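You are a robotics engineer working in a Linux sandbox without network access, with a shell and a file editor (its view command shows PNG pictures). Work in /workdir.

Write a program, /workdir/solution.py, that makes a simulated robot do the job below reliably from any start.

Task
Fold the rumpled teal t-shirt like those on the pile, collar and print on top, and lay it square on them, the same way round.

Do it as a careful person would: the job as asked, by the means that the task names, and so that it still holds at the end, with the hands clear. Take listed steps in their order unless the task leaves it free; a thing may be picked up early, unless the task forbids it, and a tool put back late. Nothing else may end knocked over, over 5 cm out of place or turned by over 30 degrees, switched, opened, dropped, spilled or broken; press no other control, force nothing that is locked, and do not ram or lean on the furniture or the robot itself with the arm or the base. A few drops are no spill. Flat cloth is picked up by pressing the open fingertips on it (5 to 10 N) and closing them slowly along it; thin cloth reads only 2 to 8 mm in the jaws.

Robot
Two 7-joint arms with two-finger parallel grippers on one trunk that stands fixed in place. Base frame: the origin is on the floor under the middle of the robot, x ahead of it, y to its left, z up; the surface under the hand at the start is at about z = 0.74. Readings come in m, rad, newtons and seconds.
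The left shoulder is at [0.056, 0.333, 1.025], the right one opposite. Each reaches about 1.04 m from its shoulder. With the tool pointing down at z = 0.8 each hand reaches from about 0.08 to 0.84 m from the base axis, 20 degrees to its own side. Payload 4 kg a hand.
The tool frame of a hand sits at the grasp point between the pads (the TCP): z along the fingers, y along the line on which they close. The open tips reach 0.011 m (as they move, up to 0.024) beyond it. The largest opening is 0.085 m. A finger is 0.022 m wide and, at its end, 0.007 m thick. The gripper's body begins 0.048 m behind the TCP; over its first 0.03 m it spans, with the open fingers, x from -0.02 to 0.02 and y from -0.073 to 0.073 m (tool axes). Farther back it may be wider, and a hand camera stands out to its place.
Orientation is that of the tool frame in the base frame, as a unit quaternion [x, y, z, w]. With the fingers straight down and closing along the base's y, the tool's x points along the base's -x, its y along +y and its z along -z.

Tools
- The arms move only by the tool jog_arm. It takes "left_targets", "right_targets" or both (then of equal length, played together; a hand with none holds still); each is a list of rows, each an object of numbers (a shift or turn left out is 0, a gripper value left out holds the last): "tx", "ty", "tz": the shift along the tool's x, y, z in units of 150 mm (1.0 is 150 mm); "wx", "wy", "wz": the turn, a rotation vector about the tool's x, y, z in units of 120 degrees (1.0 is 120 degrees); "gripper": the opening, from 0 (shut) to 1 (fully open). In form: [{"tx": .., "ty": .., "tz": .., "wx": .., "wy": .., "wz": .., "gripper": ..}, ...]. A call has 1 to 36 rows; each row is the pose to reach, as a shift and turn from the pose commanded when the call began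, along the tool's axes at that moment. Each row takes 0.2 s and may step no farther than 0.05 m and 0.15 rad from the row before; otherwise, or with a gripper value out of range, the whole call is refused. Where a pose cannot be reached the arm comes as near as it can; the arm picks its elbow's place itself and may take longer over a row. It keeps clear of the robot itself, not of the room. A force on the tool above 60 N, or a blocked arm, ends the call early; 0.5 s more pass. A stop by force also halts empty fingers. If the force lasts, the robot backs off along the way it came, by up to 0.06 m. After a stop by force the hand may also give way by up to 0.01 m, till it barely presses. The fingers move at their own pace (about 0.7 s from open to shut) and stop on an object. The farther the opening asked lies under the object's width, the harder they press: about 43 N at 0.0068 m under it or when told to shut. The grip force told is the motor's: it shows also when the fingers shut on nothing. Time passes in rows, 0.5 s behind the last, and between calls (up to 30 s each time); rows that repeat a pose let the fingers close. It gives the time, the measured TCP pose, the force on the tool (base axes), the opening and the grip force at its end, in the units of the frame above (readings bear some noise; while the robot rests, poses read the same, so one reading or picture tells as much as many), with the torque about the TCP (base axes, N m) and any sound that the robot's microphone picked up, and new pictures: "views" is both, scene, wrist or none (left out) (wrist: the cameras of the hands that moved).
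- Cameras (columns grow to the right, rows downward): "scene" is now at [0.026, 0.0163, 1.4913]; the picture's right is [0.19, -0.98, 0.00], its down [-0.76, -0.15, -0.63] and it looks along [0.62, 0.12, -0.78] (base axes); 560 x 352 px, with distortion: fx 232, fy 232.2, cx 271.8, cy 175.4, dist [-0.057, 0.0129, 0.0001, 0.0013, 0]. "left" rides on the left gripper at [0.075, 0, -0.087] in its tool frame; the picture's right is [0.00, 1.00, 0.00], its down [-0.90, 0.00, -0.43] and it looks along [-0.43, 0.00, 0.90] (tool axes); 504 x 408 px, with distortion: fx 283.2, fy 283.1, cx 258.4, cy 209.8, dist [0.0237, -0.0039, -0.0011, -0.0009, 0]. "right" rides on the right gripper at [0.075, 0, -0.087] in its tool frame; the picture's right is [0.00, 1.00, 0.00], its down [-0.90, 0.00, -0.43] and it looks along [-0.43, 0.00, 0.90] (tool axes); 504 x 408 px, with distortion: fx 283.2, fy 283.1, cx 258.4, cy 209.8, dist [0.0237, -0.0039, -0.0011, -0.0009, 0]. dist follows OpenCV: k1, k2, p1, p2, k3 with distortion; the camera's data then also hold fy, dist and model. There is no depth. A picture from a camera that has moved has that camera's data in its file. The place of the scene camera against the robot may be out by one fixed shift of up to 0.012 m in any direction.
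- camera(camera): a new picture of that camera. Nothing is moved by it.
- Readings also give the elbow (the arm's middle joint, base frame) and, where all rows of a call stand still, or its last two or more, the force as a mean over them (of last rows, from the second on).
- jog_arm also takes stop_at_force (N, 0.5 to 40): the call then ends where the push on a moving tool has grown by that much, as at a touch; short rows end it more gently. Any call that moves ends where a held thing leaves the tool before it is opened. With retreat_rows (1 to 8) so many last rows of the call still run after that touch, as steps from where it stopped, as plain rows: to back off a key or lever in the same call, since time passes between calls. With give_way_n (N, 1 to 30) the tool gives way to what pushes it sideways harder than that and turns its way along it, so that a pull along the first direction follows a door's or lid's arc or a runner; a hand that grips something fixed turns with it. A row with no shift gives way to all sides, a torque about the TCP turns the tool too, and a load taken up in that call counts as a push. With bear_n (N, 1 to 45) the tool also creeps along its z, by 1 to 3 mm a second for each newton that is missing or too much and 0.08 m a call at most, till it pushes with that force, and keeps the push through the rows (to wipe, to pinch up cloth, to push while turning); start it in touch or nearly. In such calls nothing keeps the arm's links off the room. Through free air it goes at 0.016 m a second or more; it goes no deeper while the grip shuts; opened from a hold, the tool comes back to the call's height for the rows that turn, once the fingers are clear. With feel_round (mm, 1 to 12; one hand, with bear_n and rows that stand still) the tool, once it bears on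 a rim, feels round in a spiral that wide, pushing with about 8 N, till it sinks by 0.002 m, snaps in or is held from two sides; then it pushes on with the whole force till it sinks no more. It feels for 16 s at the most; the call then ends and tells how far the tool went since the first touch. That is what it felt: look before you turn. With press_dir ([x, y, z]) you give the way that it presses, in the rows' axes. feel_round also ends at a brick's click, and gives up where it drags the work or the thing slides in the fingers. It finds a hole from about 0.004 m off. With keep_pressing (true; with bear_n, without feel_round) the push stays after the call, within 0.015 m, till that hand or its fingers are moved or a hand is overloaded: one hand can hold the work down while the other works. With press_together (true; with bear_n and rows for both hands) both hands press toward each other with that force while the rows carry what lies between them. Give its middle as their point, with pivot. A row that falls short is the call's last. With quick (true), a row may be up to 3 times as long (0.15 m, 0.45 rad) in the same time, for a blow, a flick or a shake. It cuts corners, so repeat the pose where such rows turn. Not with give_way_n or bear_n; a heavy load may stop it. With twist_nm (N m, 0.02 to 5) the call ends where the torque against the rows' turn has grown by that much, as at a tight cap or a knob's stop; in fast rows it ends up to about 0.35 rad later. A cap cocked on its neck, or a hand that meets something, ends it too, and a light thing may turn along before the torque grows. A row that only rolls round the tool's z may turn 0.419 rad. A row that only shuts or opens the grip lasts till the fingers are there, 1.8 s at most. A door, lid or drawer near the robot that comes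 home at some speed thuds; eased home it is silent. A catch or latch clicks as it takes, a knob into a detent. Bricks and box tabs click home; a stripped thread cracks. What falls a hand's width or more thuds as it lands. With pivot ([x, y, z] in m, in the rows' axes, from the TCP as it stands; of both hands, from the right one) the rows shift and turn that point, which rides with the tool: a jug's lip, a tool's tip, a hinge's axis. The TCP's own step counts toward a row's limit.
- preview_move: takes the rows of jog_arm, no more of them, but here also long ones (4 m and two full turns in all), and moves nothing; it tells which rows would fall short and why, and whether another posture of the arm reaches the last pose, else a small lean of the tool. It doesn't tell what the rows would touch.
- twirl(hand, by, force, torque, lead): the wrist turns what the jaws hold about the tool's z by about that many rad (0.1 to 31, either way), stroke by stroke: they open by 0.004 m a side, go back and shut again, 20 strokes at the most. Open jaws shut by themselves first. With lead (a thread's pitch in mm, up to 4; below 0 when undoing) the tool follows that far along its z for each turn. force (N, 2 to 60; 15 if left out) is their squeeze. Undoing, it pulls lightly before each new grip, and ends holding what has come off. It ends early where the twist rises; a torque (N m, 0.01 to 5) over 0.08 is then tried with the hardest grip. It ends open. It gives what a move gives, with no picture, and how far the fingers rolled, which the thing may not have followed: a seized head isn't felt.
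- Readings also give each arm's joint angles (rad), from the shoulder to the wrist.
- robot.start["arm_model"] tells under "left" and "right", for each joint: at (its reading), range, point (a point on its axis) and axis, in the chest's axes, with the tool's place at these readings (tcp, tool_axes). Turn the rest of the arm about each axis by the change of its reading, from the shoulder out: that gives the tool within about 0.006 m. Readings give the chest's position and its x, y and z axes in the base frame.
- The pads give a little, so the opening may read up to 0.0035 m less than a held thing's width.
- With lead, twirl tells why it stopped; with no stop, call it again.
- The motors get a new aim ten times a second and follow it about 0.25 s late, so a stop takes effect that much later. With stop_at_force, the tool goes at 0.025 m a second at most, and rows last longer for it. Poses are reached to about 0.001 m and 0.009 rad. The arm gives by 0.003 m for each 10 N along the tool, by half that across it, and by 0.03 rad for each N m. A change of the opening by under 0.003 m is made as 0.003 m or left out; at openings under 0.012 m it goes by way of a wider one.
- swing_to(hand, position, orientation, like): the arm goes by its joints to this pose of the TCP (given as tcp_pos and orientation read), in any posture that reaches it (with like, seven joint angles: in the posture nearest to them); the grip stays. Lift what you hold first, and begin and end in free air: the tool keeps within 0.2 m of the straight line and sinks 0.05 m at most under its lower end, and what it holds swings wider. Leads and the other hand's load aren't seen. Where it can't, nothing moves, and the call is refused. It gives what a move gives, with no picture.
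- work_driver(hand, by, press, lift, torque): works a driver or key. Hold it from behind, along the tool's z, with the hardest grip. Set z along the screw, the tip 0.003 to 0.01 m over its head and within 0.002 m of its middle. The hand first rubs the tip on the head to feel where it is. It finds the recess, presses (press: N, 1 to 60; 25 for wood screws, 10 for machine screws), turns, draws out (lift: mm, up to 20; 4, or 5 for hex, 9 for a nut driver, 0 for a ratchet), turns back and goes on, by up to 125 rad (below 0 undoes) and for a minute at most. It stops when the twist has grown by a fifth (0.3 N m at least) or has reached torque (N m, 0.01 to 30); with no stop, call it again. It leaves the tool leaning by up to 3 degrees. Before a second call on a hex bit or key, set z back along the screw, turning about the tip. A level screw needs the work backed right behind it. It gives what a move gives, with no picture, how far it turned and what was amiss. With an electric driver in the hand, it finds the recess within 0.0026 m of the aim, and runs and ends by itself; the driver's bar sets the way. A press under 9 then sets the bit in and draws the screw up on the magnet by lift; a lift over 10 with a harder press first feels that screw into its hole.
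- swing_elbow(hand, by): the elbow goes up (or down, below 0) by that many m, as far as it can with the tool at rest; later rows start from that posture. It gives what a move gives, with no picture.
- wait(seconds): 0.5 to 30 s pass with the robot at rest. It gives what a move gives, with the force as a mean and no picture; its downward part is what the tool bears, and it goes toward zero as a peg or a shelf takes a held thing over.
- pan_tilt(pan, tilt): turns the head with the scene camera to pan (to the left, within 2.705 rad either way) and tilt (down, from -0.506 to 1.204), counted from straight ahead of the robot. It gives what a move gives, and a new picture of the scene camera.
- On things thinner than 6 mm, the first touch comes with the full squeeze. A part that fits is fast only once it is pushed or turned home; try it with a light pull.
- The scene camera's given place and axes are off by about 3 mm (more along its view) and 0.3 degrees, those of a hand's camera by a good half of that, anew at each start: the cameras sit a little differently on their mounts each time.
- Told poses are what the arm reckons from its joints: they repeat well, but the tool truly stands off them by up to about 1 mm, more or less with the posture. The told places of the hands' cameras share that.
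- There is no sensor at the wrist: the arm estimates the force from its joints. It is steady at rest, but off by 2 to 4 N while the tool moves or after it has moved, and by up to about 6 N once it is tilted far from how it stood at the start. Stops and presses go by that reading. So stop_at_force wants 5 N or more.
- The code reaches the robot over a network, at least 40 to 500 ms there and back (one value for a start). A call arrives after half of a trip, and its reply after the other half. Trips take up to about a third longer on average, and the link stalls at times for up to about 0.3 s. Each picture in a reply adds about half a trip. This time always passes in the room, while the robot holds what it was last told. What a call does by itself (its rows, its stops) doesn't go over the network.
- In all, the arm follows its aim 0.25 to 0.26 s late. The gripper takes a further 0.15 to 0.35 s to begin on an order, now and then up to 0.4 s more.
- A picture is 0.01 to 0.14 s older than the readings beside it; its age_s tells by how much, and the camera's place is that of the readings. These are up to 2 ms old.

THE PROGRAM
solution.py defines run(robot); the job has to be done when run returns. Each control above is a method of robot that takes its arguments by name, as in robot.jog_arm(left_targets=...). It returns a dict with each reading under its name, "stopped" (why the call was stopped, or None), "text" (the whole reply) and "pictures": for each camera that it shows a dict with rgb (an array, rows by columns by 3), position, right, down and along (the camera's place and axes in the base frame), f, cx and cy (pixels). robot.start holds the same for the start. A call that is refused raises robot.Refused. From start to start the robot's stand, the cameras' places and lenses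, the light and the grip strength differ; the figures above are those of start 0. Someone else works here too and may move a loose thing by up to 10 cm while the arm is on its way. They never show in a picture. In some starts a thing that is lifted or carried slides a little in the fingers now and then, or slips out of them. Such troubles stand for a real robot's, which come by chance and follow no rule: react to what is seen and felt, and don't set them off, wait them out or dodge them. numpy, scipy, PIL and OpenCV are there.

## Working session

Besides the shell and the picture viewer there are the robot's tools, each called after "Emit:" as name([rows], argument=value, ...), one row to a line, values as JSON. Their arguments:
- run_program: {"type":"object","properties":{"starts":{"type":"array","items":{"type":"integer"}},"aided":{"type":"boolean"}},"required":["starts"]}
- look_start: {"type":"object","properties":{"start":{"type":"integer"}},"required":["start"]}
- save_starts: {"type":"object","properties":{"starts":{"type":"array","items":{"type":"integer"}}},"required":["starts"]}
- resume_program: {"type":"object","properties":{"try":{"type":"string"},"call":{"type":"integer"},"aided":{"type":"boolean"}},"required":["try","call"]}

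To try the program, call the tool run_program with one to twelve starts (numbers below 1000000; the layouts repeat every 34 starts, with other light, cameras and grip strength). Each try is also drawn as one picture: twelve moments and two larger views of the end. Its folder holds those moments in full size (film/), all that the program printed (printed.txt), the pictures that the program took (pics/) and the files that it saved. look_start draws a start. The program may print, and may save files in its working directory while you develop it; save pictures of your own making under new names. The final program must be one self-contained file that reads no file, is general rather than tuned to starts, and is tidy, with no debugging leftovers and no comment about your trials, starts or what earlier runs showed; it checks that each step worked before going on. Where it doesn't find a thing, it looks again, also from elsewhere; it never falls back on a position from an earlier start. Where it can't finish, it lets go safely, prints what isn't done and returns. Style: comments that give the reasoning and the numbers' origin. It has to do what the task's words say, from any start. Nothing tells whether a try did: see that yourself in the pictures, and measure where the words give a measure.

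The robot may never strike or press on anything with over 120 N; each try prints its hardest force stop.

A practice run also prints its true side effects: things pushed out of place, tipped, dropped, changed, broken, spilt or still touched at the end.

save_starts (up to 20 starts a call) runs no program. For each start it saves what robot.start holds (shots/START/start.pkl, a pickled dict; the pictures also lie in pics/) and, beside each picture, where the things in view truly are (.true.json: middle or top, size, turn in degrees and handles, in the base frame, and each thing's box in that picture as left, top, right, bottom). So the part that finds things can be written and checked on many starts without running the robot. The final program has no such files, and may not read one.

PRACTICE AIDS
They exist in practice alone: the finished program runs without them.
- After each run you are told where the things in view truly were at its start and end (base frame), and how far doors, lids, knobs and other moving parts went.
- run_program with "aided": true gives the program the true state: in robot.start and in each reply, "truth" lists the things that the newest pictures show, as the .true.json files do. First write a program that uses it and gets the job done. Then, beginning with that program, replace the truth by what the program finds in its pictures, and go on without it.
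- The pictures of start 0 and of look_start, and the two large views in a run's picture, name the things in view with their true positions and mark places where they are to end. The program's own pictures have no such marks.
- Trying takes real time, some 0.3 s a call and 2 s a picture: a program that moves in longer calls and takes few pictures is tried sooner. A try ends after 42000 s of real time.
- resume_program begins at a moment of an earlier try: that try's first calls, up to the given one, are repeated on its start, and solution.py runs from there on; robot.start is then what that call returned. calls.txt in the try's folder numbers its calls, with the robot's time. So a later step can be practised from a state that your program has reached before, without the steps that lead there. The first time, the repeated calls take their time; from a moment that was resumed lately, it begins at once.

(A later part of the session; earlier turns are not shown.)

View /workdir/dev/t.png

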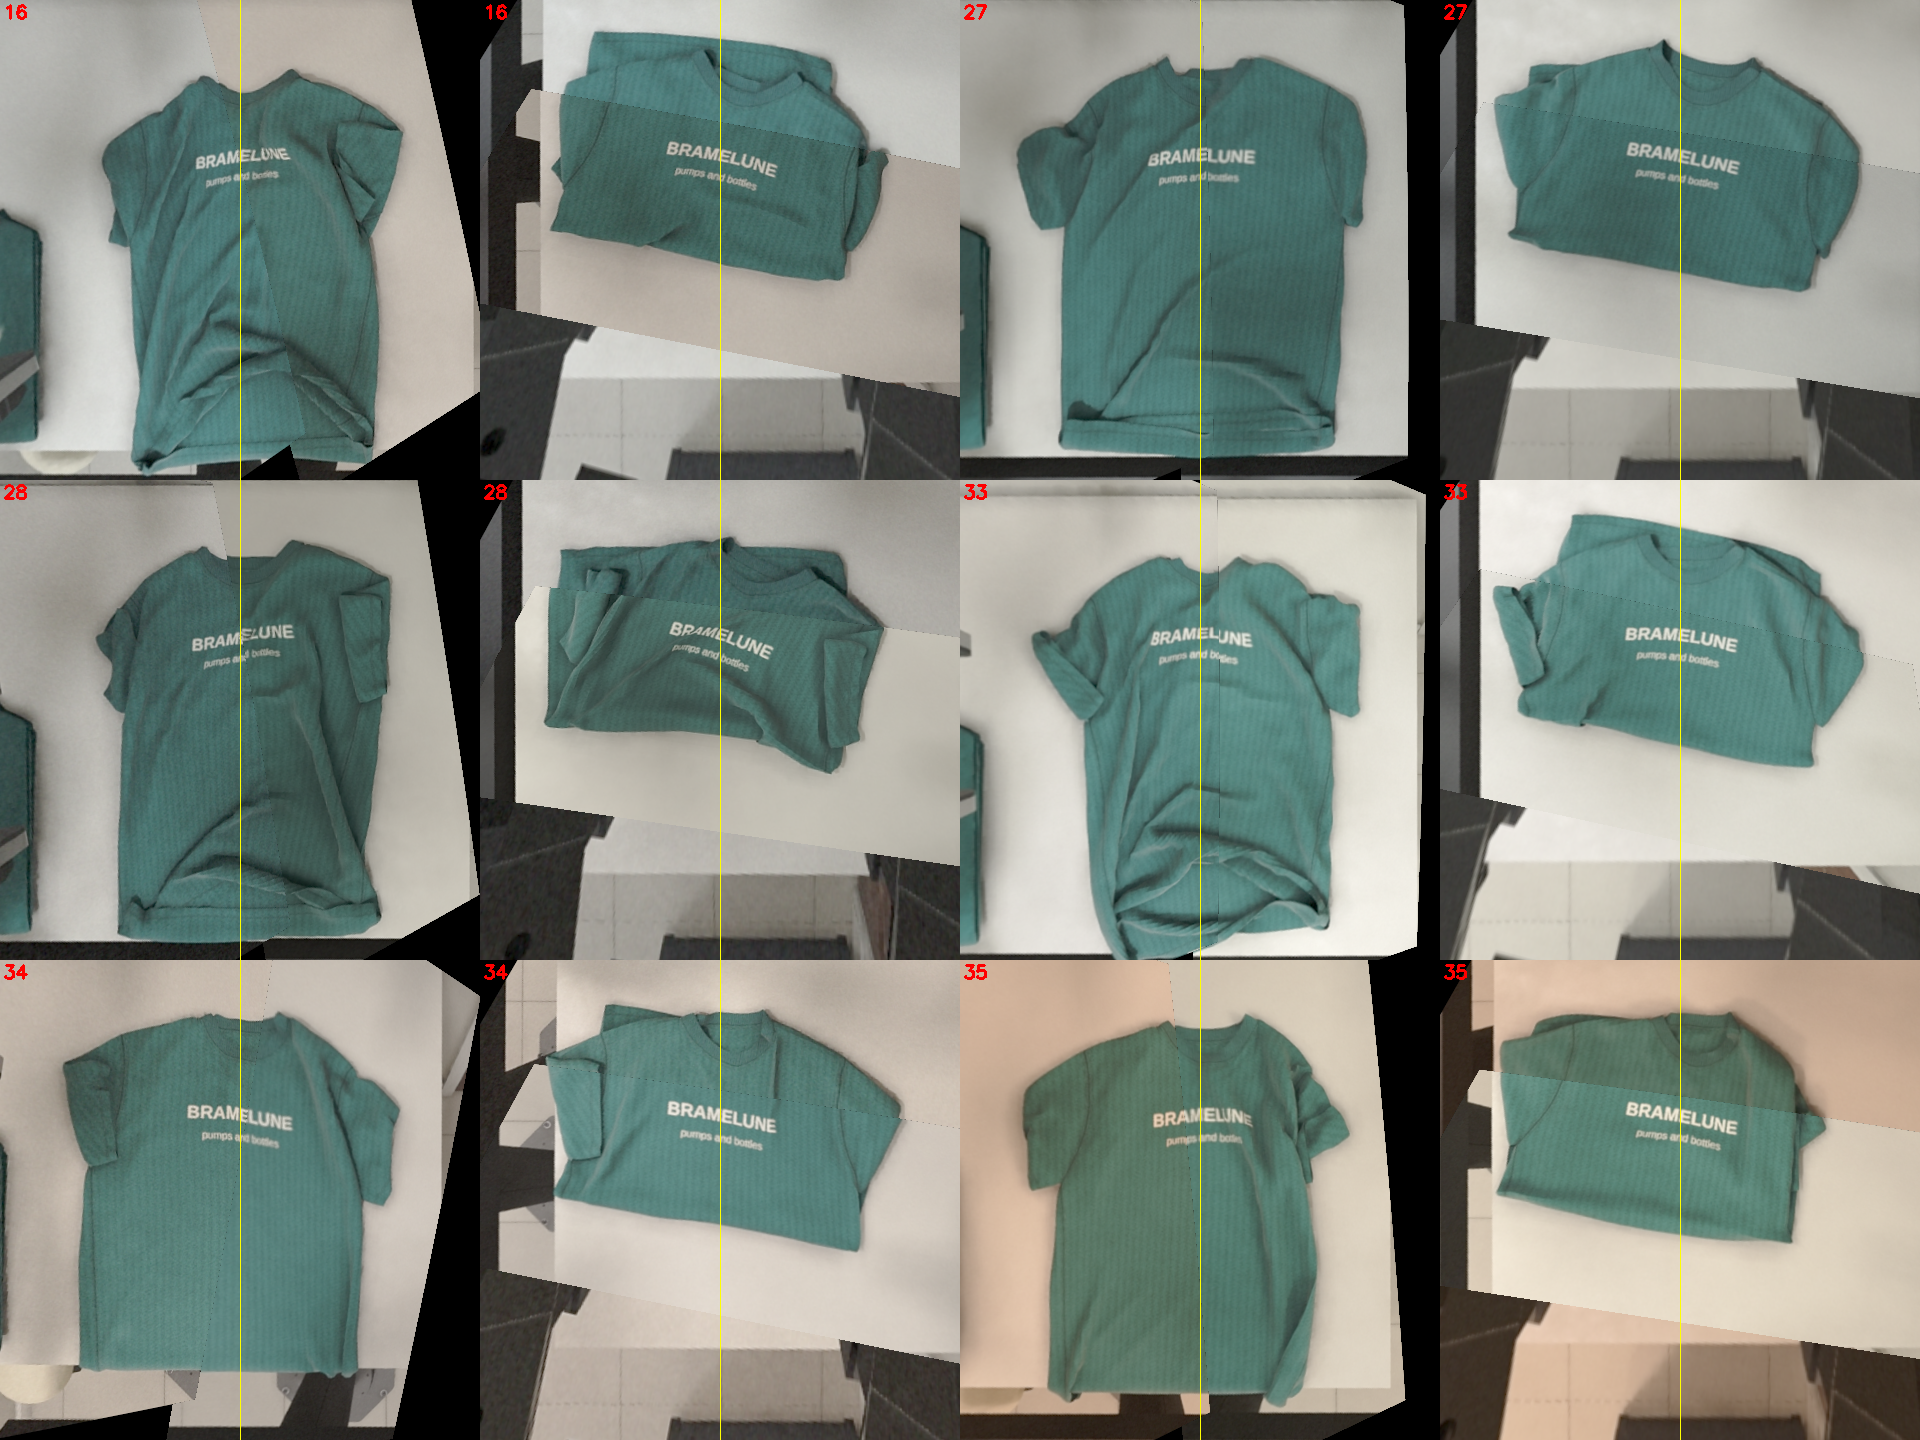

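```bash
cd /workdir/dev; cat cloth.py; cat mock.py; cat j3.py; cat j2.py; cat x2.py
```

```text
import numpy as np, cv2, math
from scipy.spatial import Delaunay
from jit import K
F=np.float32; I=np.int32
@K
def steps(n:'i',x:'v*',v:'v*',xp:'v*',w:'f*',kv:'v*',nrm:'v*',ns:'i',dt:'f',ne:'i',E:'i*',EL:'f*',nb:'i',B:'i*',BK:'v*',BA:'f*',
          nc:'i',C:'i*',CW:'v*',CN:'v*',nbox:'i',BOX:'v*',BMU:'f*',ncap:'i',CAP:'v*',CR:'f*',th:'f',mu:'f',damp:'f',air:'f',edamp:'f'):
    G=vec(0.,0.,-9.81)*dt
    for it in range(ns):
        for i in range(n):
            p=x[i]; xp[i]=p
            if w[i]>0.:
                u=v[i]*(1.-damp*dt)+G; nn=nrm[i]; un=dot(u,nn)
                u-=nn*(un*min(air*abs(un)*dt,1.))
                u=u*min(1.,2.5/sqrt(dot(u,u)+1e-12))
                x[i]=p+u*dt
            else: x[i]=p+kv[i]*dt
        for k in range(nb):
            j=k*4; a=B[j]; b=B[j+1]; c=B[j+2]; d=B[j+3]; q=BK[k]
            qa=q.x; qb=q.y; qc=q.z; qd=q.w
            cv=x[a]*qa+x[b]*qb+x[c]*qc+x[d]*qd
            cv+=(cv-(xp[a]*qa+xp[b]*qb+xp[c]*qc+xp[d]*qd))*edamp
            cv=cv/(dot(q,q)*(1.+edamp)+BA[k])
            x[a]-=cv*(qa*w[a]); x[b]-=cv*(qb*w[b]); x[c]-=cv*(qc*w[c]); x[d]-=cv*(qd*w[d])
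        for k in range(ne):
            a=E[k*2]; b=E[k*2+1]; wa=w[a]; wb=w[b]
            e=x[b]-x[a]; l=sqrt(dot(e,e)+1e-14); dl=l-EL[k]
            dl=max(dl,dl*0.15)
            e=e*(dl/(l*(wa+wb+0.1)))
            x[a]+=e*wa; x[b]-=e*wb
        for k in range(nc):
            j=k*4; a=C[j]; b=C[j+1]; c=C[j+2]; d=C[j+3]; q=CW[k]; nn=CN[k]
            qa=q.x; qb=q.y; qc=q.z; qd=q.w
            r=x[a]*qa+x[b]*qb+x[c]*qc+x[d]*qd
            pen=th-dot(r,nn)
            if pen>0.:
                pen=min(pen,0.0006)
                r-=xp[a]*qa+xp[b]*qb+xp[c]*qc+xp[d]*qd
                r-=nn*dot(r,nn)
                r=nn*pen-r*min(1.,mu*pen/sqrt(dot(r,r)+1e-20))
                wa=w[a]*qa; wb=w[b]*qb; wc=w[c]*qc; wd=w[d]*qd
                r=r/(wa*qa+wb*qb+wc*qc+wd*qd+0.05)
                x[a]+=r*wa; x[b]+=r*wb; x[c]+=r*wc; x[d]+=r*wd
        for k in range(ncap):
            CAP[k*3]+=CAP[k*3+2]*dt
        for i in range(n):
            p=x[i]
            if w[i]>0.:
                for k in range(ncap):
                    r=p-CAP[k*3]; e=CAP[k*3+1]; r-=e*min(1.,max(0.,dot(r,e)/dot(e,e))); l=dot(r,r); rr=CR[k]
                    if l<rr*rr:
                        l=sqrt(l+1e-14); nn=r/l; pen=min(rr-l,0.0005); r=p-xp[i]-CAP[k*3+2]*dt; r-=nn*dot(r,nn)
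                        p+=nn*pen-r*min(1.,0.5*pen/sqrt(dot(r,r)+1e-20))
                for k in range(nbox):
                    r=p-BOX[k*2]; e=abs(r)-BOX[k*2+1]; pen=hmax(e)
                    if pen<0.004:
                        e=max(e+vec(0.004,0.004,0.004),0.)
                        l=sqrt(dot(e,e)+1e-20)
                        if l<0.004:
                            nn=e*r/(abs(r)+1e-9)/l
                            if l<1e-6: nn=vec(0.,0.,1.)
                            pen=0.004-l; r=p-xp[i]; r-=nn*dot(r,nn)
                            p+=nn*pen-r*min(1.,BMU[k]*pen/sqrt(dot(r,r)+1e-20))
                x[i]=p
            v[i]=(p-xp[i])/dt
    return 0
@K
def normals(n:'i',x:'v*',nrm:'v*',nt:'i',T:'i*'):
    for i in range(n): nrm[i]=0.
    for t in range(nt):
        a=T[t*3]; b=T[t*3+1]; c=T[t*3+2]; q=cross(x[b]-x[a],x[c]-x[a]); nrm[a]+=q; nrm[b]+=q; nrm[c]+=q
    for i in range(n):
        q=nrm[i]; nrm[i]=q/sqrt(dot(q,q)+1e-30)
    return 0
@K
def detect(n:'i',x:'v*',v:'v*',w:'f*',nt:'i',T:'i*',ne:'i',E:'i*',head:'i*',nxt:'i*',LO:'v*',HI:'v*',C:'i*',CW:'v*',CN:'v*',cap:'i',th:'f',span:'f',mg:'f'):
    nc=0; inv=1./0.024; M=vec(1.,1.,1.)*(th+mg)
    for i in range(32768): head[i]=-1
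    for i in range(n):
        p=x[i]*inv; h=(int(p.x)&31)+(int(p.y)&31)*32+(int(p.z)&31)*1024; nxt[i]=head[h]; head[h]=i
    for t in range(nt):
        a=T[t*3]; b=T[t*3+1]; c=T[t*3+2]; A=x[a]; ab=x[b]-A; ac=x[c]-A
        lo=A+min(min(ab,ac),0.)-M; hi=A+max(max(ab,ac),0.)+M; l0=lo*inv; h0=hi*inv
        d00=dot(ab,ab); d01=dot(ab,ac); d11=dot(ac,ac); den=1./(d00*d11-d01*d01+1e-20)
        for iz in range(int(l0.z),int(h0.z)+1):
            for iy in range(int(l0.y),int(h0.y)+1):
                for ix in range(int(l0.x),int(h0.x)+1):
                    j=head[(ix&31)+(iy&31)*32+(iz&31)*1024]
                    while j>=0:
                        i=j; j=nxt[j]; p=x[i]
                        if hmax(max(lo-p,p-hi))>0.: continue
                        if i==a or i==b or i==c: continue
                        p-=A; d0=dot(p,ab); d1=dot(p,ac); s=(d11*d0-d01*d1)*den; u=(d00*d1-d01*d0)*den
                        if s<-0.25 or u<-0.25 or s+u>1.25: continue
                        s=max(s,0.); u=max(u,0.); l=max(s+u,1.); s=s/l; u=u/l
                        p-=ab*s+ac*u; l=sqrt(dot(p,p)+1e-20); p=p/l
                        if l>th+0.0015+span*max(0.,-dot(p,v[i]-v[a]*(1.-s-u)-v[b]*s-v[c]*u)): continue
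                        if w[i]<=0. and w[a]*w[b]*w[c]<=0.: continue
                        if nc<cap:
                            C[nc*4]=a; C[nc*4+1]=b; C[nc*4+2]=c; C[nc*4+3]=i; CW[nc]=vec(s+u-2.,-s-1.,-u-1.)+1.; CN[nc]=p; nc+=1
    for i in range(32768): head[i]=-1
    for k in range(ne):
        A=x[E[k*2]]; p=x[E[k*2+1]]; LO[k]=min(A,p); HI[k]=max(A,p)
        p=(A+p)*(0.5*inv); h=(int(p.x)&31)+(int(p.y)&31)*32+(int(p.z)&31)*1024; nxt[k]=head[h]; head[h]=k
    for k in range(ne):
        a=E[k*2]; b=E[k*2+1]; A=x[a]; ab=x[b]-A; lo=LO[k]-M; hi=HI[k]+M; l0=(lo-0.006)*inv; h0=(hi+0.006)*inv; d00=dot(ab,ab)
        for iz in range(int(l0.z),int(h0.z)+1):
            for iy in range(int(l0.y),int(h0.y)+1):
                for ix in range(int(l0.x),int(h0.x)+1):
                    j=head[(ix&31)+(iy&31)*32+(iz&31)*1024]
                    while j>k:
                        i=j; j=nxt[j]
                        if hmax(max(lo-HI[i],LO[i]-hi))>0.: continue
                        c=E[i*2]; d=E[i*2+1]
                        if c==a or c==b or d==a or d==b: continue
                        p=A-x[c]; ac=x[d]-x[c]; d11=dot(ac,ac); d01=dot(ab,ac); d0=dot(ab,p); d1=dot(ac,p); den=d00*d11-d01*d01
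                        if den<0.02*d00*d11: continue
                        s=(d01*d1-d0*d11)/den; u=(d00*d1-d01*d0)/den
                        if s<0. or s>1. or u<0. or u>1.: continue
                        p+=ab*s-ac*u; l=sqrt(dot(p,p)+1e-20); p=p/l
                        if l>th+0.001+span*max(0.,-dot(p,v[a]*(1.-s)+v[b]*s-v[c]*(1.-u)-v[d]*u)): continue
                        if w[a]*w[b]<=0. and w[c]*w[d]<=0.: continue
                        if nc<cap:
                            C[nc*4]=a; C[nc*4+1]=b; C[nc*4+2]=c; C[nc*4+3]=d; CW[nc]=vec(1.-s+u,s+u,u-1.+u)-u; CN[nc]=p; nc+=1
    return nc
@K
def raster(nt:'i',T:'i*',S:'v*',A:'v*',W:'i',H:'i',Z:'f*',O:'v*',ID:'i*',id0:'i'):
    for t in range(nt):
        ia=T[t*3]; ib=T[t*3+1]; ic=T[t*3+2]; a=S[ia]; b=S[ib]; c=S[ic]
        if a.z<=0. or b.z<=0. or c.z<=0.: continue
        lo=min(a,min(b,c)); hi=max(a,max(b,c)); ab=b-a; ac=c-a; den=ab.x*ac.y-ab.y*ac.x
        if abs(den)<1e-9: continue
        for py in range(max(0,int(lo.y)+1),min(H,int(hi.y)+1)):
            for px in range(max(0,int(lo.x)+1),min(W,int(hi.x)+1)):
                dx=px-a.x; dy=py-a.y; s=(dx*ac.y-dy*ac.x)/den; u=(dy*ab.x-dx*ab.y)/den
                if s<-1e-4 or u<-1e-4 or s+u>1.0001: continue
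                z=a.z+ab.z*s+ac.z*u; j=py*W+px
                if z>Z[j]:
                    Z[j]=z; O[j]=A[ia]*(1.-s-u)+A[ib]*s+A[ic]*u; ID[j]=id0+t
    return 0
def v4(a):
    a=np.asarray(a,F); o=np.zeros((len(a),4),F); o[:,:a.shape[1]]=a; return o
# half outline (u across, v from the collar's top down); seam flags per segment
SHAPE=dict(L=0.68,W=0.45,neck=0.07,sh=(0.225,0.065),tip=(0.35,0.15),cuff=(0.27,0.285),pit=(0.225,0.27))
def make(S=SHAPE,h=0.018):
    L,W=S['L'],S['W']/2
    def seg(a,b):
        a=np.array(a);b=np.array(b);n=max(1,round(np.linalg.norm(b-a)/h));return [a+(b-a)*i/n for i in range(n)]
    V=[];T=[];side=[];ids={}
    for sd,depth in((0,0.07),(1,0.02)):
        half=[]
        for a in np.linspace(0,math.pi/2,7 if sd==0 else 6)[:-1]: half.append((np.array([S['neck']*math.sin(a),depth*math.cos(a)]),0))
        P=[(S['neck'],0),S['sh'],S['tip'],S['cuff'],S['pit'],(W,L),(0,L)]; seam=[1,1,0,1,1,0]
        for k in range(6):
            for i,p in enumerate(seg(P[k],P[k+1])): half.append((p,seam[k] or i==0))
        ring=half+[(np.array([0,L]),0)]+[(p*[-1,1],f) for p,f in half[:0:-1]]
        poly=np.array([p for p,f in ring],F); pts=[p for p,f in ring]; fl=[f for p,f in ring]
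        for r,y in enumerate(np.arange(0.004*sd,L,h*0.866)):
            for x in np.arange(-25,26)*h+(h/2 if r%2 else 0):
                if cv2.pointPolygonTest(poly,(float(x),float(y)),True)>0.55*h: pts.append(np.array([x,y])); fl.append(0)
        pts=np.array(pts); idx=[]
        for p,f in zip(pts,fl):
            k=(round(p[0],5),round(p[1],5))
            if f and k in ids: idx.append(ids[k]); continue
            idx.append(len(V)); V.append((p[0],p[1],0 if f else (1,-1)[sd]))
            if f: ids[k]=idx[-1]
        for t in Delaunay(pts).simplices:
            c=pts[t].mean(0); e1,e2=pts[t[1]]-pts[t[0]],pts[t[2]]-pts[t[0]]; ar=e1[0]*e2[1]-e1[1]*e2[0]
            if cv2.pointPolygonTest(poly,(float(c[0]),float(c[1])),True)>0.001 and abs(ar)>1e-5:
                t=t if (ar>0)==(sd==0) else t[::-1]; T.append([idx[i] for i in t]); side.append(sd)
    return np.array(V),np.array(T,I),np.array(side)
class Cloth:
    def __init__(s,S=SHAPE,bend=0.028,seam=0.15,mu=0.5,mut=0.5,air=3.,h=0.018,th=0.0026):
        s.S=S; s.U,s.T,s.side=make(S,h); U=s.U[:,:2]; n=s.n=len(U); s.dt=0.0008; s.th=th; s.mu=mu; s.air=air; s.mut=mut
        ed={}
        for ti,t in enumerate(s.T):
            for k in range(3): ed.setdefault(tuple(sorted((t[k],t[(k+1)%3]))),[]).append((t[(k+2)%3],ti))
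        rng=np.random.default_rng(0); keys=list(ed); keys=[keys[i] for i in rng.permutation(len(keys))]
        s.E=np.array(keys,I); s.EL=np.linalg.norm(U[s.E[:,0]]-U[s.E[:,1]],axis=1).astype(F)
        B=[];BK=[];BA=[]; area=h*h*0.866
        for (a,b) in keys:
            o=ed[(a,b)]
            if len(o)!=2: continue
            (c,t1),(d,t2)=o; f=1. if s.side[t1]==s.side[t2] else seam
            if f==0 or c==d: continue
            e=U[b]-U[a]; l=np.linalg.norm(e); e=e/l
            def bh(p): r=U[p]-U[a]; return r@e/l,abs(r[0]*e[1]-r[1]*e[0])
            (sc,hc),(sd,hd)=bh(c),bh(d)
            q=np.array([-(1-sc)/hc-(1-sd)/hd,-sc/hc-sd/hd,1/hc,1/hd])
            k=f*9.81*bend**3*2*l/(hc+hd)/area   # per unit vertex mass; bend=(B/rho g)^(1/3)
            B.append((a,b,c,d)); BK.append(q); BA.append(1/(k*s.dt**2))
        s.B=np.array(B,I); s.BK=np.array(BK,F); s.BA=np.array(BA,F)
        s.x=v4(np.c_[U[:,1],U[:,0],s.U[:,2]*th*0.55]); s.v=v4(np.zeros((n,3))); s.xp=s.v.copy(); s.kv=s.v.copy(); s.nrm=s.v.copy(); s.w=np.ones(n,F)
        s.cap=120000; s.C=np.zeros((s.cap,4),I); s.CW=np.zeros((s.cap,4),F); s.CN=s.CW.copy(); s.head=np.zeros(32768,I); s.nxt=np.zeros(len(s.E),I)
        s.LO=np.zeros((len(s.E),4),F); s.HI=s.LO.copy(); s.boxes([]); s.caps(np.zeros((0,3,3)),[])
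        near=lambda u,v,sd=None:int(np.argmin(np.hypot(U[:,0]-u,U[:,1]-v)+(0 if sd is None else 1.*(s.U[:,2]!=sd))))
        s.corner=[near(-S['W']/2,S['L']),near(S['W']/2,S['L']),near(*S['tip']),near(-S['tip'][0],S['tip'][1])]; s.neck=near(0,0.02,-1); s.near=near
    def boxes(s,bs):
        s.nbox=len(bs); s.BOX=v4(np.array([[(np.array(lo)+hi)/2,(np.array(hi)-lo)/2+0.001] for lo,hi,m in bs]).reshape(-1,3)); s.BMU=np.array([b[2] for b in bs]+[0],F)
    def caps(s,c,r): s.CAP=v4(np.asarray(c).reshape(-1,3)); s.CR=np.array(list(r)+[0],F); s.ncap=len(r)
    def advance(s,ns=10):
        normals(s.n,s.x,s.nrm,len(s.T),s.T)
        vm=float(np.abs(s.v).max())
        s.nc=detect(s.n,s.x,s.v,s.w,len(s.T),s.T,len(s.E),s.E,s.head,s.nxt,s.LO,s.HI,s.C,s.CW,s.CN,s.cap,s.th,ns*s.dt*1.5,min(0.006,0.0015+vm*ns*s.dt*0.7))
        steps(s.n,s.x,s.v,s.xp,s.w,s.kv,s.nrm,ns,s.dt,len(s.E),s.E,s.EL,len(s.B),s.B,s.BK,s.BA,s.nc,s.C,s.CW,s.CN,s.nbox,s.BOX,s.BMU,s.ncap,s.CAP,s.CR,s.th,s.mu,0.8,s.air,10.)
if __name__=='__main__':
    import time
    c=Cloth(); print(c.n,len(c.T),len(c.E)); c.x[:,2]+=0.745; c.boxes([((-1,-1,0.7),(1,1,0.74),0.5)])
    g=np.hypot(c.U[:,0],c.U[:,1]-0.08)<0.025; c.w[g]=0
    for sec in range(6):
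        c.kv[g]=(0,0,0.25*(sec<3),0); t=time.time()
        for i in range(125): c.advance()
        print(sec,round(time.time()-t,2),c.nc,c.x[c.corner,:3].round(3).tolist(),np.abs(c.v).max(),(np.linalg.norm(c.x[c.E[:,0]]-c.x[c.E[:,1]],axis=1)/c.EL).max())
"""Local stand-in for the robot: same API, own cloth model and renderer."""
import numpy as np, cv2, math, pickle, json, os, time, copy
from PIL import Image
from scipy.spatial.transform import Rotation as Rot
from scipy.spatial import ConvexHull
import cloth as CL
from cloth import Cloth, v4, raster, F, I
from kin import Arm
HERE=os.path.dirname(os.path.abspath(__file__))
class Refused(Exception): pass
def tipx(w): return 0.011+0.0571*(math.sqrt(1-((w/2-0.0051)/0.0571)**2)-0.7556)
rv=lambda v:Rot.from_rotvec(v).as_matrix()
H=('left','right')
def texture(S):
    t=np.zeros((800,800,3),np.uint8); t[:]=(34,104,96)
    cv2.putText(t,'BRAMELUNE',(305,200),0,1.05,(215,220,205),5); cv2.putText(t,'taps and bottles',(328,236),0,0.55,(215,220,205),2)
    cv2.ellipse(t,(400,0),(95,85),0,0,180,(25,80,75),3)
    return t
def tube(a,b,r,n=8):
    d=b-a; u=np.cross(d,[0.3,0.5,0.8]); u/=np.linalg.norm(u); w=np.cross(d/np.linalg.norm(d),u); d1=d/np.linalg.norm(d)
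    ring=np.array([u*math.cos(t)+w*math.sin(t) for t in np.arange(n)*2*math.pi/n])*r
    cs=[(a-d1*r*0.8,0.2)]+[(a+d*s,1) for s in np.linspace(0,1,5)]+[(b+d1*r*0.8,0.2)]
    V=np.vstack([c+ring*k for c,k in cs]); T=[]
    for s in range(len(cs)-1):
        for i in range(n): j=(i+1)%n; T+=[(s*n+i,s*n+j,s*n+n+i),(s*n+j,s*n+n+j,s*n+n+i)]
    return V,np.array(T)
def segdist(a,b,c,d):
    t=np.linspace(0,1,7)[:,None]; P=a+(b-a)*t; e=d-c; u=np.clip((P-c)@e/(e@e),0,1)[:,None]
    return np.linalg.norm(P-c-u*e,axis=1).min()
class Robot:
    Refused=Refused
    def __init__(s,start=1,heap=0,out=None,aided=False,nocloth=False,slip=0.,**kw):
        s.rng=np.random.default_rng(start*100+(heap or 0)); d=pickle.load(open(f'{HERE}/../shots/{start%34}/start.pkl','rb'))
        tr=json.load(open(f'{HERE}/../shots/{start%34}/pics/000_scene.true.json'))['things']
        s.pile=np.array(tr[1]['centre'][:2]); s.x0=s.pile[0]-0.204; s.y0=s.pile[1]-0.826; s.aided=aided; s.out=out; s.nocloth=nocloth; s.slip=slip
        s.model=d['arm_model']; s.arm={h:Arm(s.model[h],np.array(d['chest position'])) for h in H}; s.q={h:s.arm[h].at.copy() for h in H}
        s.pose={h:s.arm[h].fk(s.q[h])[:2] for h in H}; s.cmd=dict(s.pose); s.w={h:0.085 for h in H}; s.aim=dict(s.w); s.force={h:0. for h in H}; s.hold={h:None for h in H}
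        s.head=list(d['head pan, tilt']); s.f=d['pictures']['scene']['f']; s.clock=0.; s.quiet=9.; s.active=0.; s.n=0; s.film=[]; s.warned=set(); s.nextfilm=0; s.events=[]
< truncated lines 252-307 >
...006)&(l[:,2]<t+0.003)&(l[:,2]>-0.03)&(c.w>0))[0]
                a=l[sel]; b=a.copy(); b[:,1]*=0.06; hgt=t-a[:,2]
                ymax=np.abs(a[:,1]).max(initial=0); b[:,2]=tipx(0)-np.minimum(0.05,hgt+0.8*(ymax-np.abs(a[:,1])))
                if len(sel): c.w[sel]=0; s.hold[h]=(sel,a,b,w0[h])
            elif s.hold[h] is not None and (s.w[h]>w0[h]+1e-6 or s.w[h]<0.004 and s.pose[h][0][2]>0.85 and s.rng.random()<s.slip*dt):
                if s.w[h]<=w0[h]+1e-6: s.warn(f'slip {h}'); s.slipped=True
                c.w[s.hold[h][0]]=1; s.hold[h]=None
        ws={h:Rot.from_matrix(old[h][1].T@s.pose[h][1]).as_rotvec() for h in H}
        for i in range(n):
            u=(i+1)/n; C=[];Rr=[]
            for h in H:
                p=old[h][0]+(s.pose[h][0]-old[h][0])*u; w=w0[h]+(s.w[h]-w0[h])*u; vel=(s.pose[h][0]-old[h][0])/dt
                if s.hold[h] is not None:
                    R=old[h][1]@rv(ws[h]*u); sel,a,b,wa=s.hold[h]; k=min(1,(wa-w)/(wa-0.003)); l=a+(b-a)*k
                    c.kv[sel,:3]=(l@R.T+p-c.x[sel,:3])/0.008
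                if near:
                    for j,(a,b,r) in enumerate(caps[h]):
                        if j>=4 and (s.hold[h] is not None or w<0.012): continue
                        C.append((a-vel*dt*(1-i/n),b-a,vel)); Rr.append(r)
            c.caps(np.array(C).reshape(-1,3,3),Rr); c.advance()
        s.quiet=s.quiet+dt if np.percentile(np.abs(c.x-back).max(1),99)<0.004*dt else 0
        if all(s.hold[h] is not None for h in H):
            a,b=(s.hold[h][0] for h in H); rest=np.linalg.norm(c.U[a,None,:2]-c.U[None,b,:2],axis=2); cur=np.linalg.norm(c.x[a,None,:3]-c.x[None,b,:3],axis=2)
            s.over=(cur-rest).max()-0.01
            if (cur-rest).max()>0.06: s.warn(f'overstretched by {(cur-rest).max():.3f}')
        if s.out and s.active>=s.nextfilm: s.nextfilm=s.active+1.; s.film.append(s.shot())
    def shot(s,big=1):
        o=np.array([0.15,-1.15,1.6]); al=np.array([0.55,0.1,0.9])-o; al/=np.linalg.norm(al); r=np.cross(al,[0,0,1]); r/=np.linalg.norm(r)
        im=s.render(dict(position=o,right=r,down=np.cross(al,r),along=al,f=290*big,fy=290*big,cx=130*big,cy=110*big),260*big,220*big,True)
        cv2.putText(im,f'{s.clock:.0f}',(2,12),0,0.45,(255,0,0)); return im
    def render(s,p,W,Hh,thin=False):
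        o=p['position']; M=np.array([p['right'],p['down'],p['along']]); u,v=np.meshgrid((np.arange(W)-p['cx'])/p['f'],(np.arange(Hh)-p['cy'])/p['fy'])
        D=(np.stack([u,v,np.ones_like(u)],-1)@M).astype(F); D[np.abs(D)<1e-7]=1e-7; Z=np.zeros((Hh,W),F); im=np.zeros((Hh,W,3),F)
        for k,((lo,hi,m),col) in enumerate(zip(s.B,[(190,182,170),(30,92,86),(160,153,140),(165,158,145),(120,110,98),(50,50,52)])):
            t0=(np.array(lo,F)-o.astype(F))/D; t1=(np.array(hi,F)-o.astype(F))/D; tn=np.minimum(t0,t1).max(-1); hit=(tn<np.maximum(t0,t1).min(-1))&(tn>0); hit&=1/np.maximum(tn,1e-6)>Z
            Z[hit]=1/tn[hit]; im[hit]=col
            if k==1:
                P=o+D[hit]*tn[hit][:,None]; im[hit]=s.tex[np.clip(((hi[0]-P[:,0])*1000).astype(int),0,799),np.clip(((s.pile[1]-P[:,1])*1000+400).astype(int),0,799)]*np.where(P[:,2:]>0.778,0.9,0.6)
        O=np.zeros((Hh,W,4),F); ID=np.full((Hh,W),-1,I); c=s.c
        def draw(V,T,A,id0):
            l=(V-o)@M.T; z=np.where(l[:,2]>0.02,1/np.maximum(l[:,2],0.02),-1)
            raster(len(T),np.ascontiguousarray(T,I),v4(np.c_[l[:,0]*z*p['f']+p['cx'],l[:,1]*z*p['fy']+p['cy'],z]),A,W,Hh,Z,O,ID,id0)
        CL.normals(c.n,c.x,c.nrm,len(c.T),c.T); light=np.abs(c.nrm[:,:3]@[-0.35,-0.3,0.89])
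        draw(c.x[:,:3],c.T,v4(np.c_[c.U[:,:2],light]),0)
        for h in H:
            for j,(a,b,r) in enumerate(s.links(h)):
                if j==5 and p.get('hand')==h: continue
                V,T=tube(a,b,r*(0.3 if thin and j<3 else 1)); draw(V,T,v4(np.c_[np.full(len(V),215. if j<3 else 28.),np.zeros((len(V),2))]),100000)
        m=(ID>=0)&(ID<100000); a=O[m]; col=s.tex[np.clip((a[:,1]*1000).astype(int),0,799),np.clip((a[:,0]*1000+400).astype(int),0,799)].astype(F)
        col[c.side[ID[m]]==1]=(34,104,96) if not thin else (60,90,150); im[m]=col*(0.5+0.55*a[:,2:3]); m=ID>=100000; im[m]=O[m][:,:1]
        im=cv2.GaussianBlur(im,(0,0),0.6)+s.rng.normal(0,1.5,im.shape).astype(F)
        return np.clip(im,0,255).astype(np.uint8)
    def picture(s,name):
        if name=='scene':
            pan,t=s.head; al=np.array([math.cos(t)*math.cos(pan),math.cos(t)*math.sin(pan),-math.sin(t)]); r=np.array([math.sin(pan),-math.cos(pan),0]); dn=np.cross(al,r)
            p=dict(position=np.array([0,0,1.548])+al*0.06+dn*0.014,right=r,down=dn,along=al,f=s.f,fy=s.f,cx=272.,cy=175.); W,Hh=560,352; err=s.camerr
        else:
            t,R=s.pose[name]; p=dict(position=t+R@[0.075,0,-0.087],right=R[:,1],down=R@[-0.902,0,-0.432],along=R@[-0.432,0,0.902],f=283.2,fy=283.2,cx=258.,cy=210.,hand=name); W,Hh=504,408; err=0
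        p['rgb']=s.render(p,W,Hh); p['position']=p['position']+err; p.update(dist=np.zeros(5),model='radial',age_s=0.03)
        if s.out:
            Image.fromarray(p['rgb']).save(f'{s.out}/pics/{s.n:03d}_{name}.png'); json.dump({k:(v.tolist() if isinstance(v,np.ndarray) else v) for k,v in p.items() if k!='rgb'},open(f'{s.out}/pics/{s.n:03d}_{name}.json','w'))
        return p
    def truth(s):
        c=s.c; x=c.x[:,:3].astype(float); r=lambda a:np.round(a,3).tolist()
        return [dict(name='teal t-shirt',centre=r(x.mean(0)),corners=[],top_z=r(x[:,2].max()),own_corners=r(x[c.corner]),neck=r(x[c.neck])),dict(name='folded teal t-shirt',centre=[*r(s.pile),0.769])]
    def reply(s,stopped,cams=()):
        d=dict(stopped=stopped,text='',clock=round(s.clock,1))
        for h in H:
            p,R=s.pose[h]; d.update({h+'_tcp_pos':p.round(4).tolist(),h+'_orientation':Rot.from_matrix(R).as_quat().round(4).tolist(),h+'_wrist_force':(s.rng.normal(0,1,3)+[0,0,s.force[h]]).round(1).tolist(),
                h+'_opening':round(float(s.w[h]),4),h+'_grasp_force':33. if s.aim[h]<0.002 else 0.1,h+'_joint angles':s.q[h].round(3).tolist(),h+'_elbow':s.arm[h].fk(s.q[h])[2][3].round(3).tolist()})
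        d['chest position']=[0,0,1.025]; d['head pan, tilt']=list(s.head); d['pictures']={c:s.picture(c) for c in cams}
        if s.aided and cams: d['truth']=s.truth()
        s.n+=1; return d
    def jog_arm(s,left_targets=None,right_targets=None,views=None,stop_at_force=None,bear_n=None,quick=False):
        rows={h:r for h,r in zip(H,(left_targets,right_targets)) if r}; n=len(next(iter(rows.values()))); P={}
        if not 1<=n<=36 or any(len(r)!=n for r in rows.values()): raise Refused('row count')
        for h,rs in rows.items():
            p0,R0=s.cmd[h]; P[h]=[(p0,R0,None)]
            for r in rs:
                p=p0+R0@np.array([r.get(k,0) for k in('tx','ty','tz')])*0.15; R=R0@rv(np.array([r.get(k,0) for k in('wx','wy','wz')])*2*math.pi/3); k=3 if quick else 1
                w=Rot.from_matrix(P[h][-1][1].T@R).as_rotvec()
                if np.linalg.norm(p-P[h][-1][0])>0.05*k or np.linalg.norm(w)>(0.15*k if np.linalg.norm(w[:2])>1e-3 or quick else 0.419) or not 0<=r.get('gripper',0)<=1: raise Refused(f'row {len(P[h])} steps farther than a row can')
                P[h].append((p,R,r.get('gripper')))
        stopped=None; s.slipped=False; s.tick({},0.1)
        for i in range(1,n+1):
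            for h in P:
                if P[h][i][2] is not None: s.aim[h]=P[h][i][2]*0.085
                p,R=P[h][i][:2]
                if bear_n: p=p+R[:,2]*(0.0005-s.sink(p,R,s.w[h]))/max(0.3,-R[2,2])
                if stop_at_force and s.sink(p,R,s.w[h])>0: p=p+[0,0,s.sink(p,R,s.w[h])-0.0003]; stopped=f'stopped in row {i} ({h} hand): the force on the tool changed by as much as was asked'
                s.cmd[h]=(p,R)
            s.tick({h:s.cmd[h] for h in P})
            if all(np.abs(P[h][i][0]-P[h][i-1][0]).max()<1e-6 for h in P):
                while any(abs(s.w[h]-s.aim[h])>0.0035 for h in P): s.tick({})
            if stop_at_force and s.over>0.004: stopped='the force on the tool changed by as much as was asked'
            if s.slipped: stopped='a held thing left the tool'
            if stopped: break
        s.tick({},0.24); s.tick({},0.24)
        for h in P:
            if np.linalg.norm(s.pose[h][0]-s.cmd[h][0])>0.02: s.cmd[h]=s.pose[h]
        return s.reply(stopped,(['scene'] if views in('both','scene') else [])+(list(P) if views in('both','wrist') else []))
    def swing_to(s,hand,position,orientation,like=None):
        R=Rot.from_quat(orientation).as_matrix(); q,e=s.arm[hand].ik(like,np.array(position),R,200)
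        if e>0.003: raise Refused('no posture')
        s.q[hand]=q; s.cmd[hand]=s.pose[hand]=(np.array(position),R); s.clock+=8; return s.reply(None)
    def wait(s,seconds):
        for i in range(round(seconds/0.2)): s.tick({})
        return s.reply(None)
    def camera(s,camera): s.tick({},0.2); return s.reply(None,[camera])
    def pan_tilt(s,pan,tilt):
        s.head=[pan,tilt]
        for i in range(7): s.tick({})
        return s.reply(None,['scene'])
    def top(s,res=0.003):
        p=dict(position=np.array([s.x0+0.33,s.y0+0.48,10.74]),right=np.array([0,-1.,0]),down=np.array([-1.,0,0]),along=np.array([0,0,-1.]),f=10/res,fy=10/res,cx=0.58/res,cy=0.44/res)
        return s.render(p,int(1.16/res),int(0.88/res),True)
    def savefilm(s,path,n=40,lo=0,hi=None):
        f=s.film[lo:hi]; f=[f[int(i)] for i in np.linspace(0,len(f)-1,min(n,len(f)))]; f+=[f[0]*0]*(-len(f)%8)
        Image.fromarray(np.vstack([np.hstack(f[i:i+8]) for i in range(0,len(f),8)])).save(path)
def make_heaps(k=4,**kw):
    out=[]
    for seed in range(k):
        rng=np.random.default_rng(seed); c=Cloth(**kw); c.x[:,2]+=0.745; c.boxes([((-2,-2,0.6),(2,2,0.74),0.7)])
        uv=[(0.0,0.47),(0.05,0.42),(-0.1,0.3),(0.15,0.5)][seed%4]; g=np.hypot(c.U[:,0]-uv[0],c.U[:,1]-uv[1])<0.02; c.w[g]=0
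        for i in range(int(8.5/0.008)):
            t=i*0.008; ctr=c.x[g,:3].mean(0); vz=0.3 if t<2 else 0 if t<3 else -0.125 if t<7 else 0; om=(1.5 if 3.5<t<7 else 0)
            c.kv[g,:3]=np.array([0,0,vz])+np.cross([0,0,om],c.x[g,:3]-ctr)+(0.05*np.array([math.cos(2*t+seed),math.sin(2*t+seed),0]) if 3.5<t<7 else 0)
            if t>7: c.w[:]=1
            c.advance()
        out.append(c.x[:,:3].copy())
    pickle.dump(out,open(f'{HERE}/heaps.pkl','wb'))
if __name__=='__main__':
    make_heaps()
    ims=[]
    for k in range(4): r=Robot(1,k); ims.append(r.start['pictures']['scene']['rgb']); print(r.truth()[0])
    Image.fromarray(np.vstack([np.hstack(ims[:2]),np.hstack(ims[2:])])).save('t.png')
from run import *
import glob,sys
def go(J,show=True):
    many([((cat('core.py','work.py','dbg.py','var.py','x3.py'),s,0),dict(name=f'f{k}',bend=v.get('bend',0.02),aided=True,V={'mock':1,'flat':1,'nonew':-1,**v})) for k,(s,v) in enumerate(J)])
    P=[]
    for k,(s,v) in enumerate(J):
        t=open(f'/tmp/m/f{k}/printed.txt').read(); print(s,v); print(t if show else '\n'.join(l for l in t.split('\n') if l.startswith(('over','UPSET','Trace','limit'))))
        f=[a for a in sorted(glob.glob(f'/tmp/m/f{k}/n*.png')) if a.split('_')[-1][:-4] in('ends','side','end')]; P+=(['']*3+f)[-3:]+[f'/tmp/m/f{k}/top.png']
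    sheet(P,'/workdir/dev/t.png',4 if len(J)<4 else 8,0.7 if len(J)<4 else 0.5)
if __name__=='__main__': go(eval(sys.argv[1]),len(sys.argv)<3)
from run import *
J=(0,1,2,4)
many([((cat('core.py','work.py','dbg.py','x2.py'),s,0),dict(nocloth=True)) for s in J])
for s in J: print(s,open(f'/tmp/m/{s}_0/printed.txt').read())
def run(robot):
    import traceback
    job=Job(robot); arms=job.arms
    def step(name,f):
        LOG.write(f"== {name}\n"); worst.clear(); Q.clear(); t=arms.read['clock']
        try: f()
        except BaseException as e: print(name,'FAILED',repr(e)[:200], [(f.name,f.lineno) for f in traceback.extract_tb(e.__traceback__) if f.name!='g'][2:5])
        q=np.array(Q); print(name,'short',worst,'t',round(arms.read['clock']-t),'q5',r3(q[:,4].min(),q[:,4].max(),q[:,11].min(),q[:,11].max()),'q6',r3(q[:,5].min(),q[:,12].min()))
        try:
            arms.move({h:[to(z=max(arms.spot[h][2],job.table+0.25))] for h in HANDS})
            for h in ('right','left'):
                if arms.twisted(h): print('  twisted',h); arms.swing(h,job.park(h))
                arms.move({h:[job.park(h)]})
        except BaseException as e: print(' park FAILED',repr(e)[:200])
    job.survey(0.15)
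    worst=[]; Q=[]; play=arms.play; move=arms.move; fail=[None]
    def checked(rows,views,**how):
        if len(rows)>8 and not how and arms.spot['right'][4]<0.001 and max(r['right'][1][1] if 'right' in r else -1 for r in rows)>0.25:
            checked(rows[:8],None); return checked(rows[8:],views)
        r=play(rows,views,**how); Q.append([*arms.read['left_joint angles'],*arms.read['right_joint angles']])
        for h in rows[0]:
            e=np.linalg.norm(arms.tips(h)-rows[-1][h][1][:3])
            if e>0.012: worst.append((h,round(float(e),3),rows[-1][h][1][:3].round(2).tolist(),arms.read['clock']))
        if 'short' in r['text'] or 'reach' in r['text']: LOG.write('TEXT '+r['text'][:600]+'\n')
        if fail[0] and fail[0]() : fail[0]=None; raise Missed('test')
        return r
    arms.play=checked
    def lifted(ways,**k):
        ways={h:[w.copy() for w in ws] for h,ws in ways.items()}
        for h,ws in ways.items():
            for w in ws:
                if w[2]<job.table+0.2 and not w[1]>job.pile.middle[1]-0.17: w[2]=job.table+0.2
        return move(ways,**k)
    arms.move=lifted; V['blind']=1
    def fake(points,yaw):
        arms.move({h:[to(xy,job.table+0.12,yaw,lean=(0,0)),to(grip=0)] for h,xy in points.items()})
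        return np.linalg.norm(points['left']-points['right'])
    job.pick_up=fake; job.holds=lambda h:True
    job.view=lambda *a,**k:None
    job.overlook=lambda m,a,yaw,grip:arms.move({h:[spot_to_see(h,np.append(m+along(a)*SIDE[h]*0.15,job.table),0.4,yaw,grip)] for h in HANDS})
    globals()['note']=lambda *a,**k:None
    for ang,x,tilt in((0.,job.near+0.31,0.25),(math.pi,job.near+0.39,-0.25)):
        flat=Box((x,job.mid),ang+tilt*V.get('sign',1),0,0.45); job.flat_shirt=lambda *a:flat
        step(f'halve{ang:.0f}',lambda:job.halve(flat))
        turned=1 if ang==0 else -1
        half=Box((max(job.near+0.24,0.5),job.mid-0.19+0.06*turned),math.pi/2-0.17*turned,job.pile.length+0.004)
        job.half_shirt=lambda *a:half; job.shirt=lambda v:Box(half.point(0.165,0),half.angle,0.33,0.45).mask()
        step(f'fly{ang:.0f}',lambda:(job.stack(half),ang==0 and job.pat_down(),job.look_at_pile(job.pile)))
    for keeper in HANDS:
        def slip():
            job.holds=lambda h:True
            fail[0]=lambda:arms.spot['right'][1]>job.pile.middle[1]+0.08
            try: job.stack(half)
            except Missed: pass
            for h in HANDS: arms.spot[h]=arms.spot_now(h)
            job.holds=lambda h:h==keeper
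            job.put_down()
        step('slip '+keeper,slip)
    print('real',round(time.time()-T0),'clock',arms.read['clock'])
```

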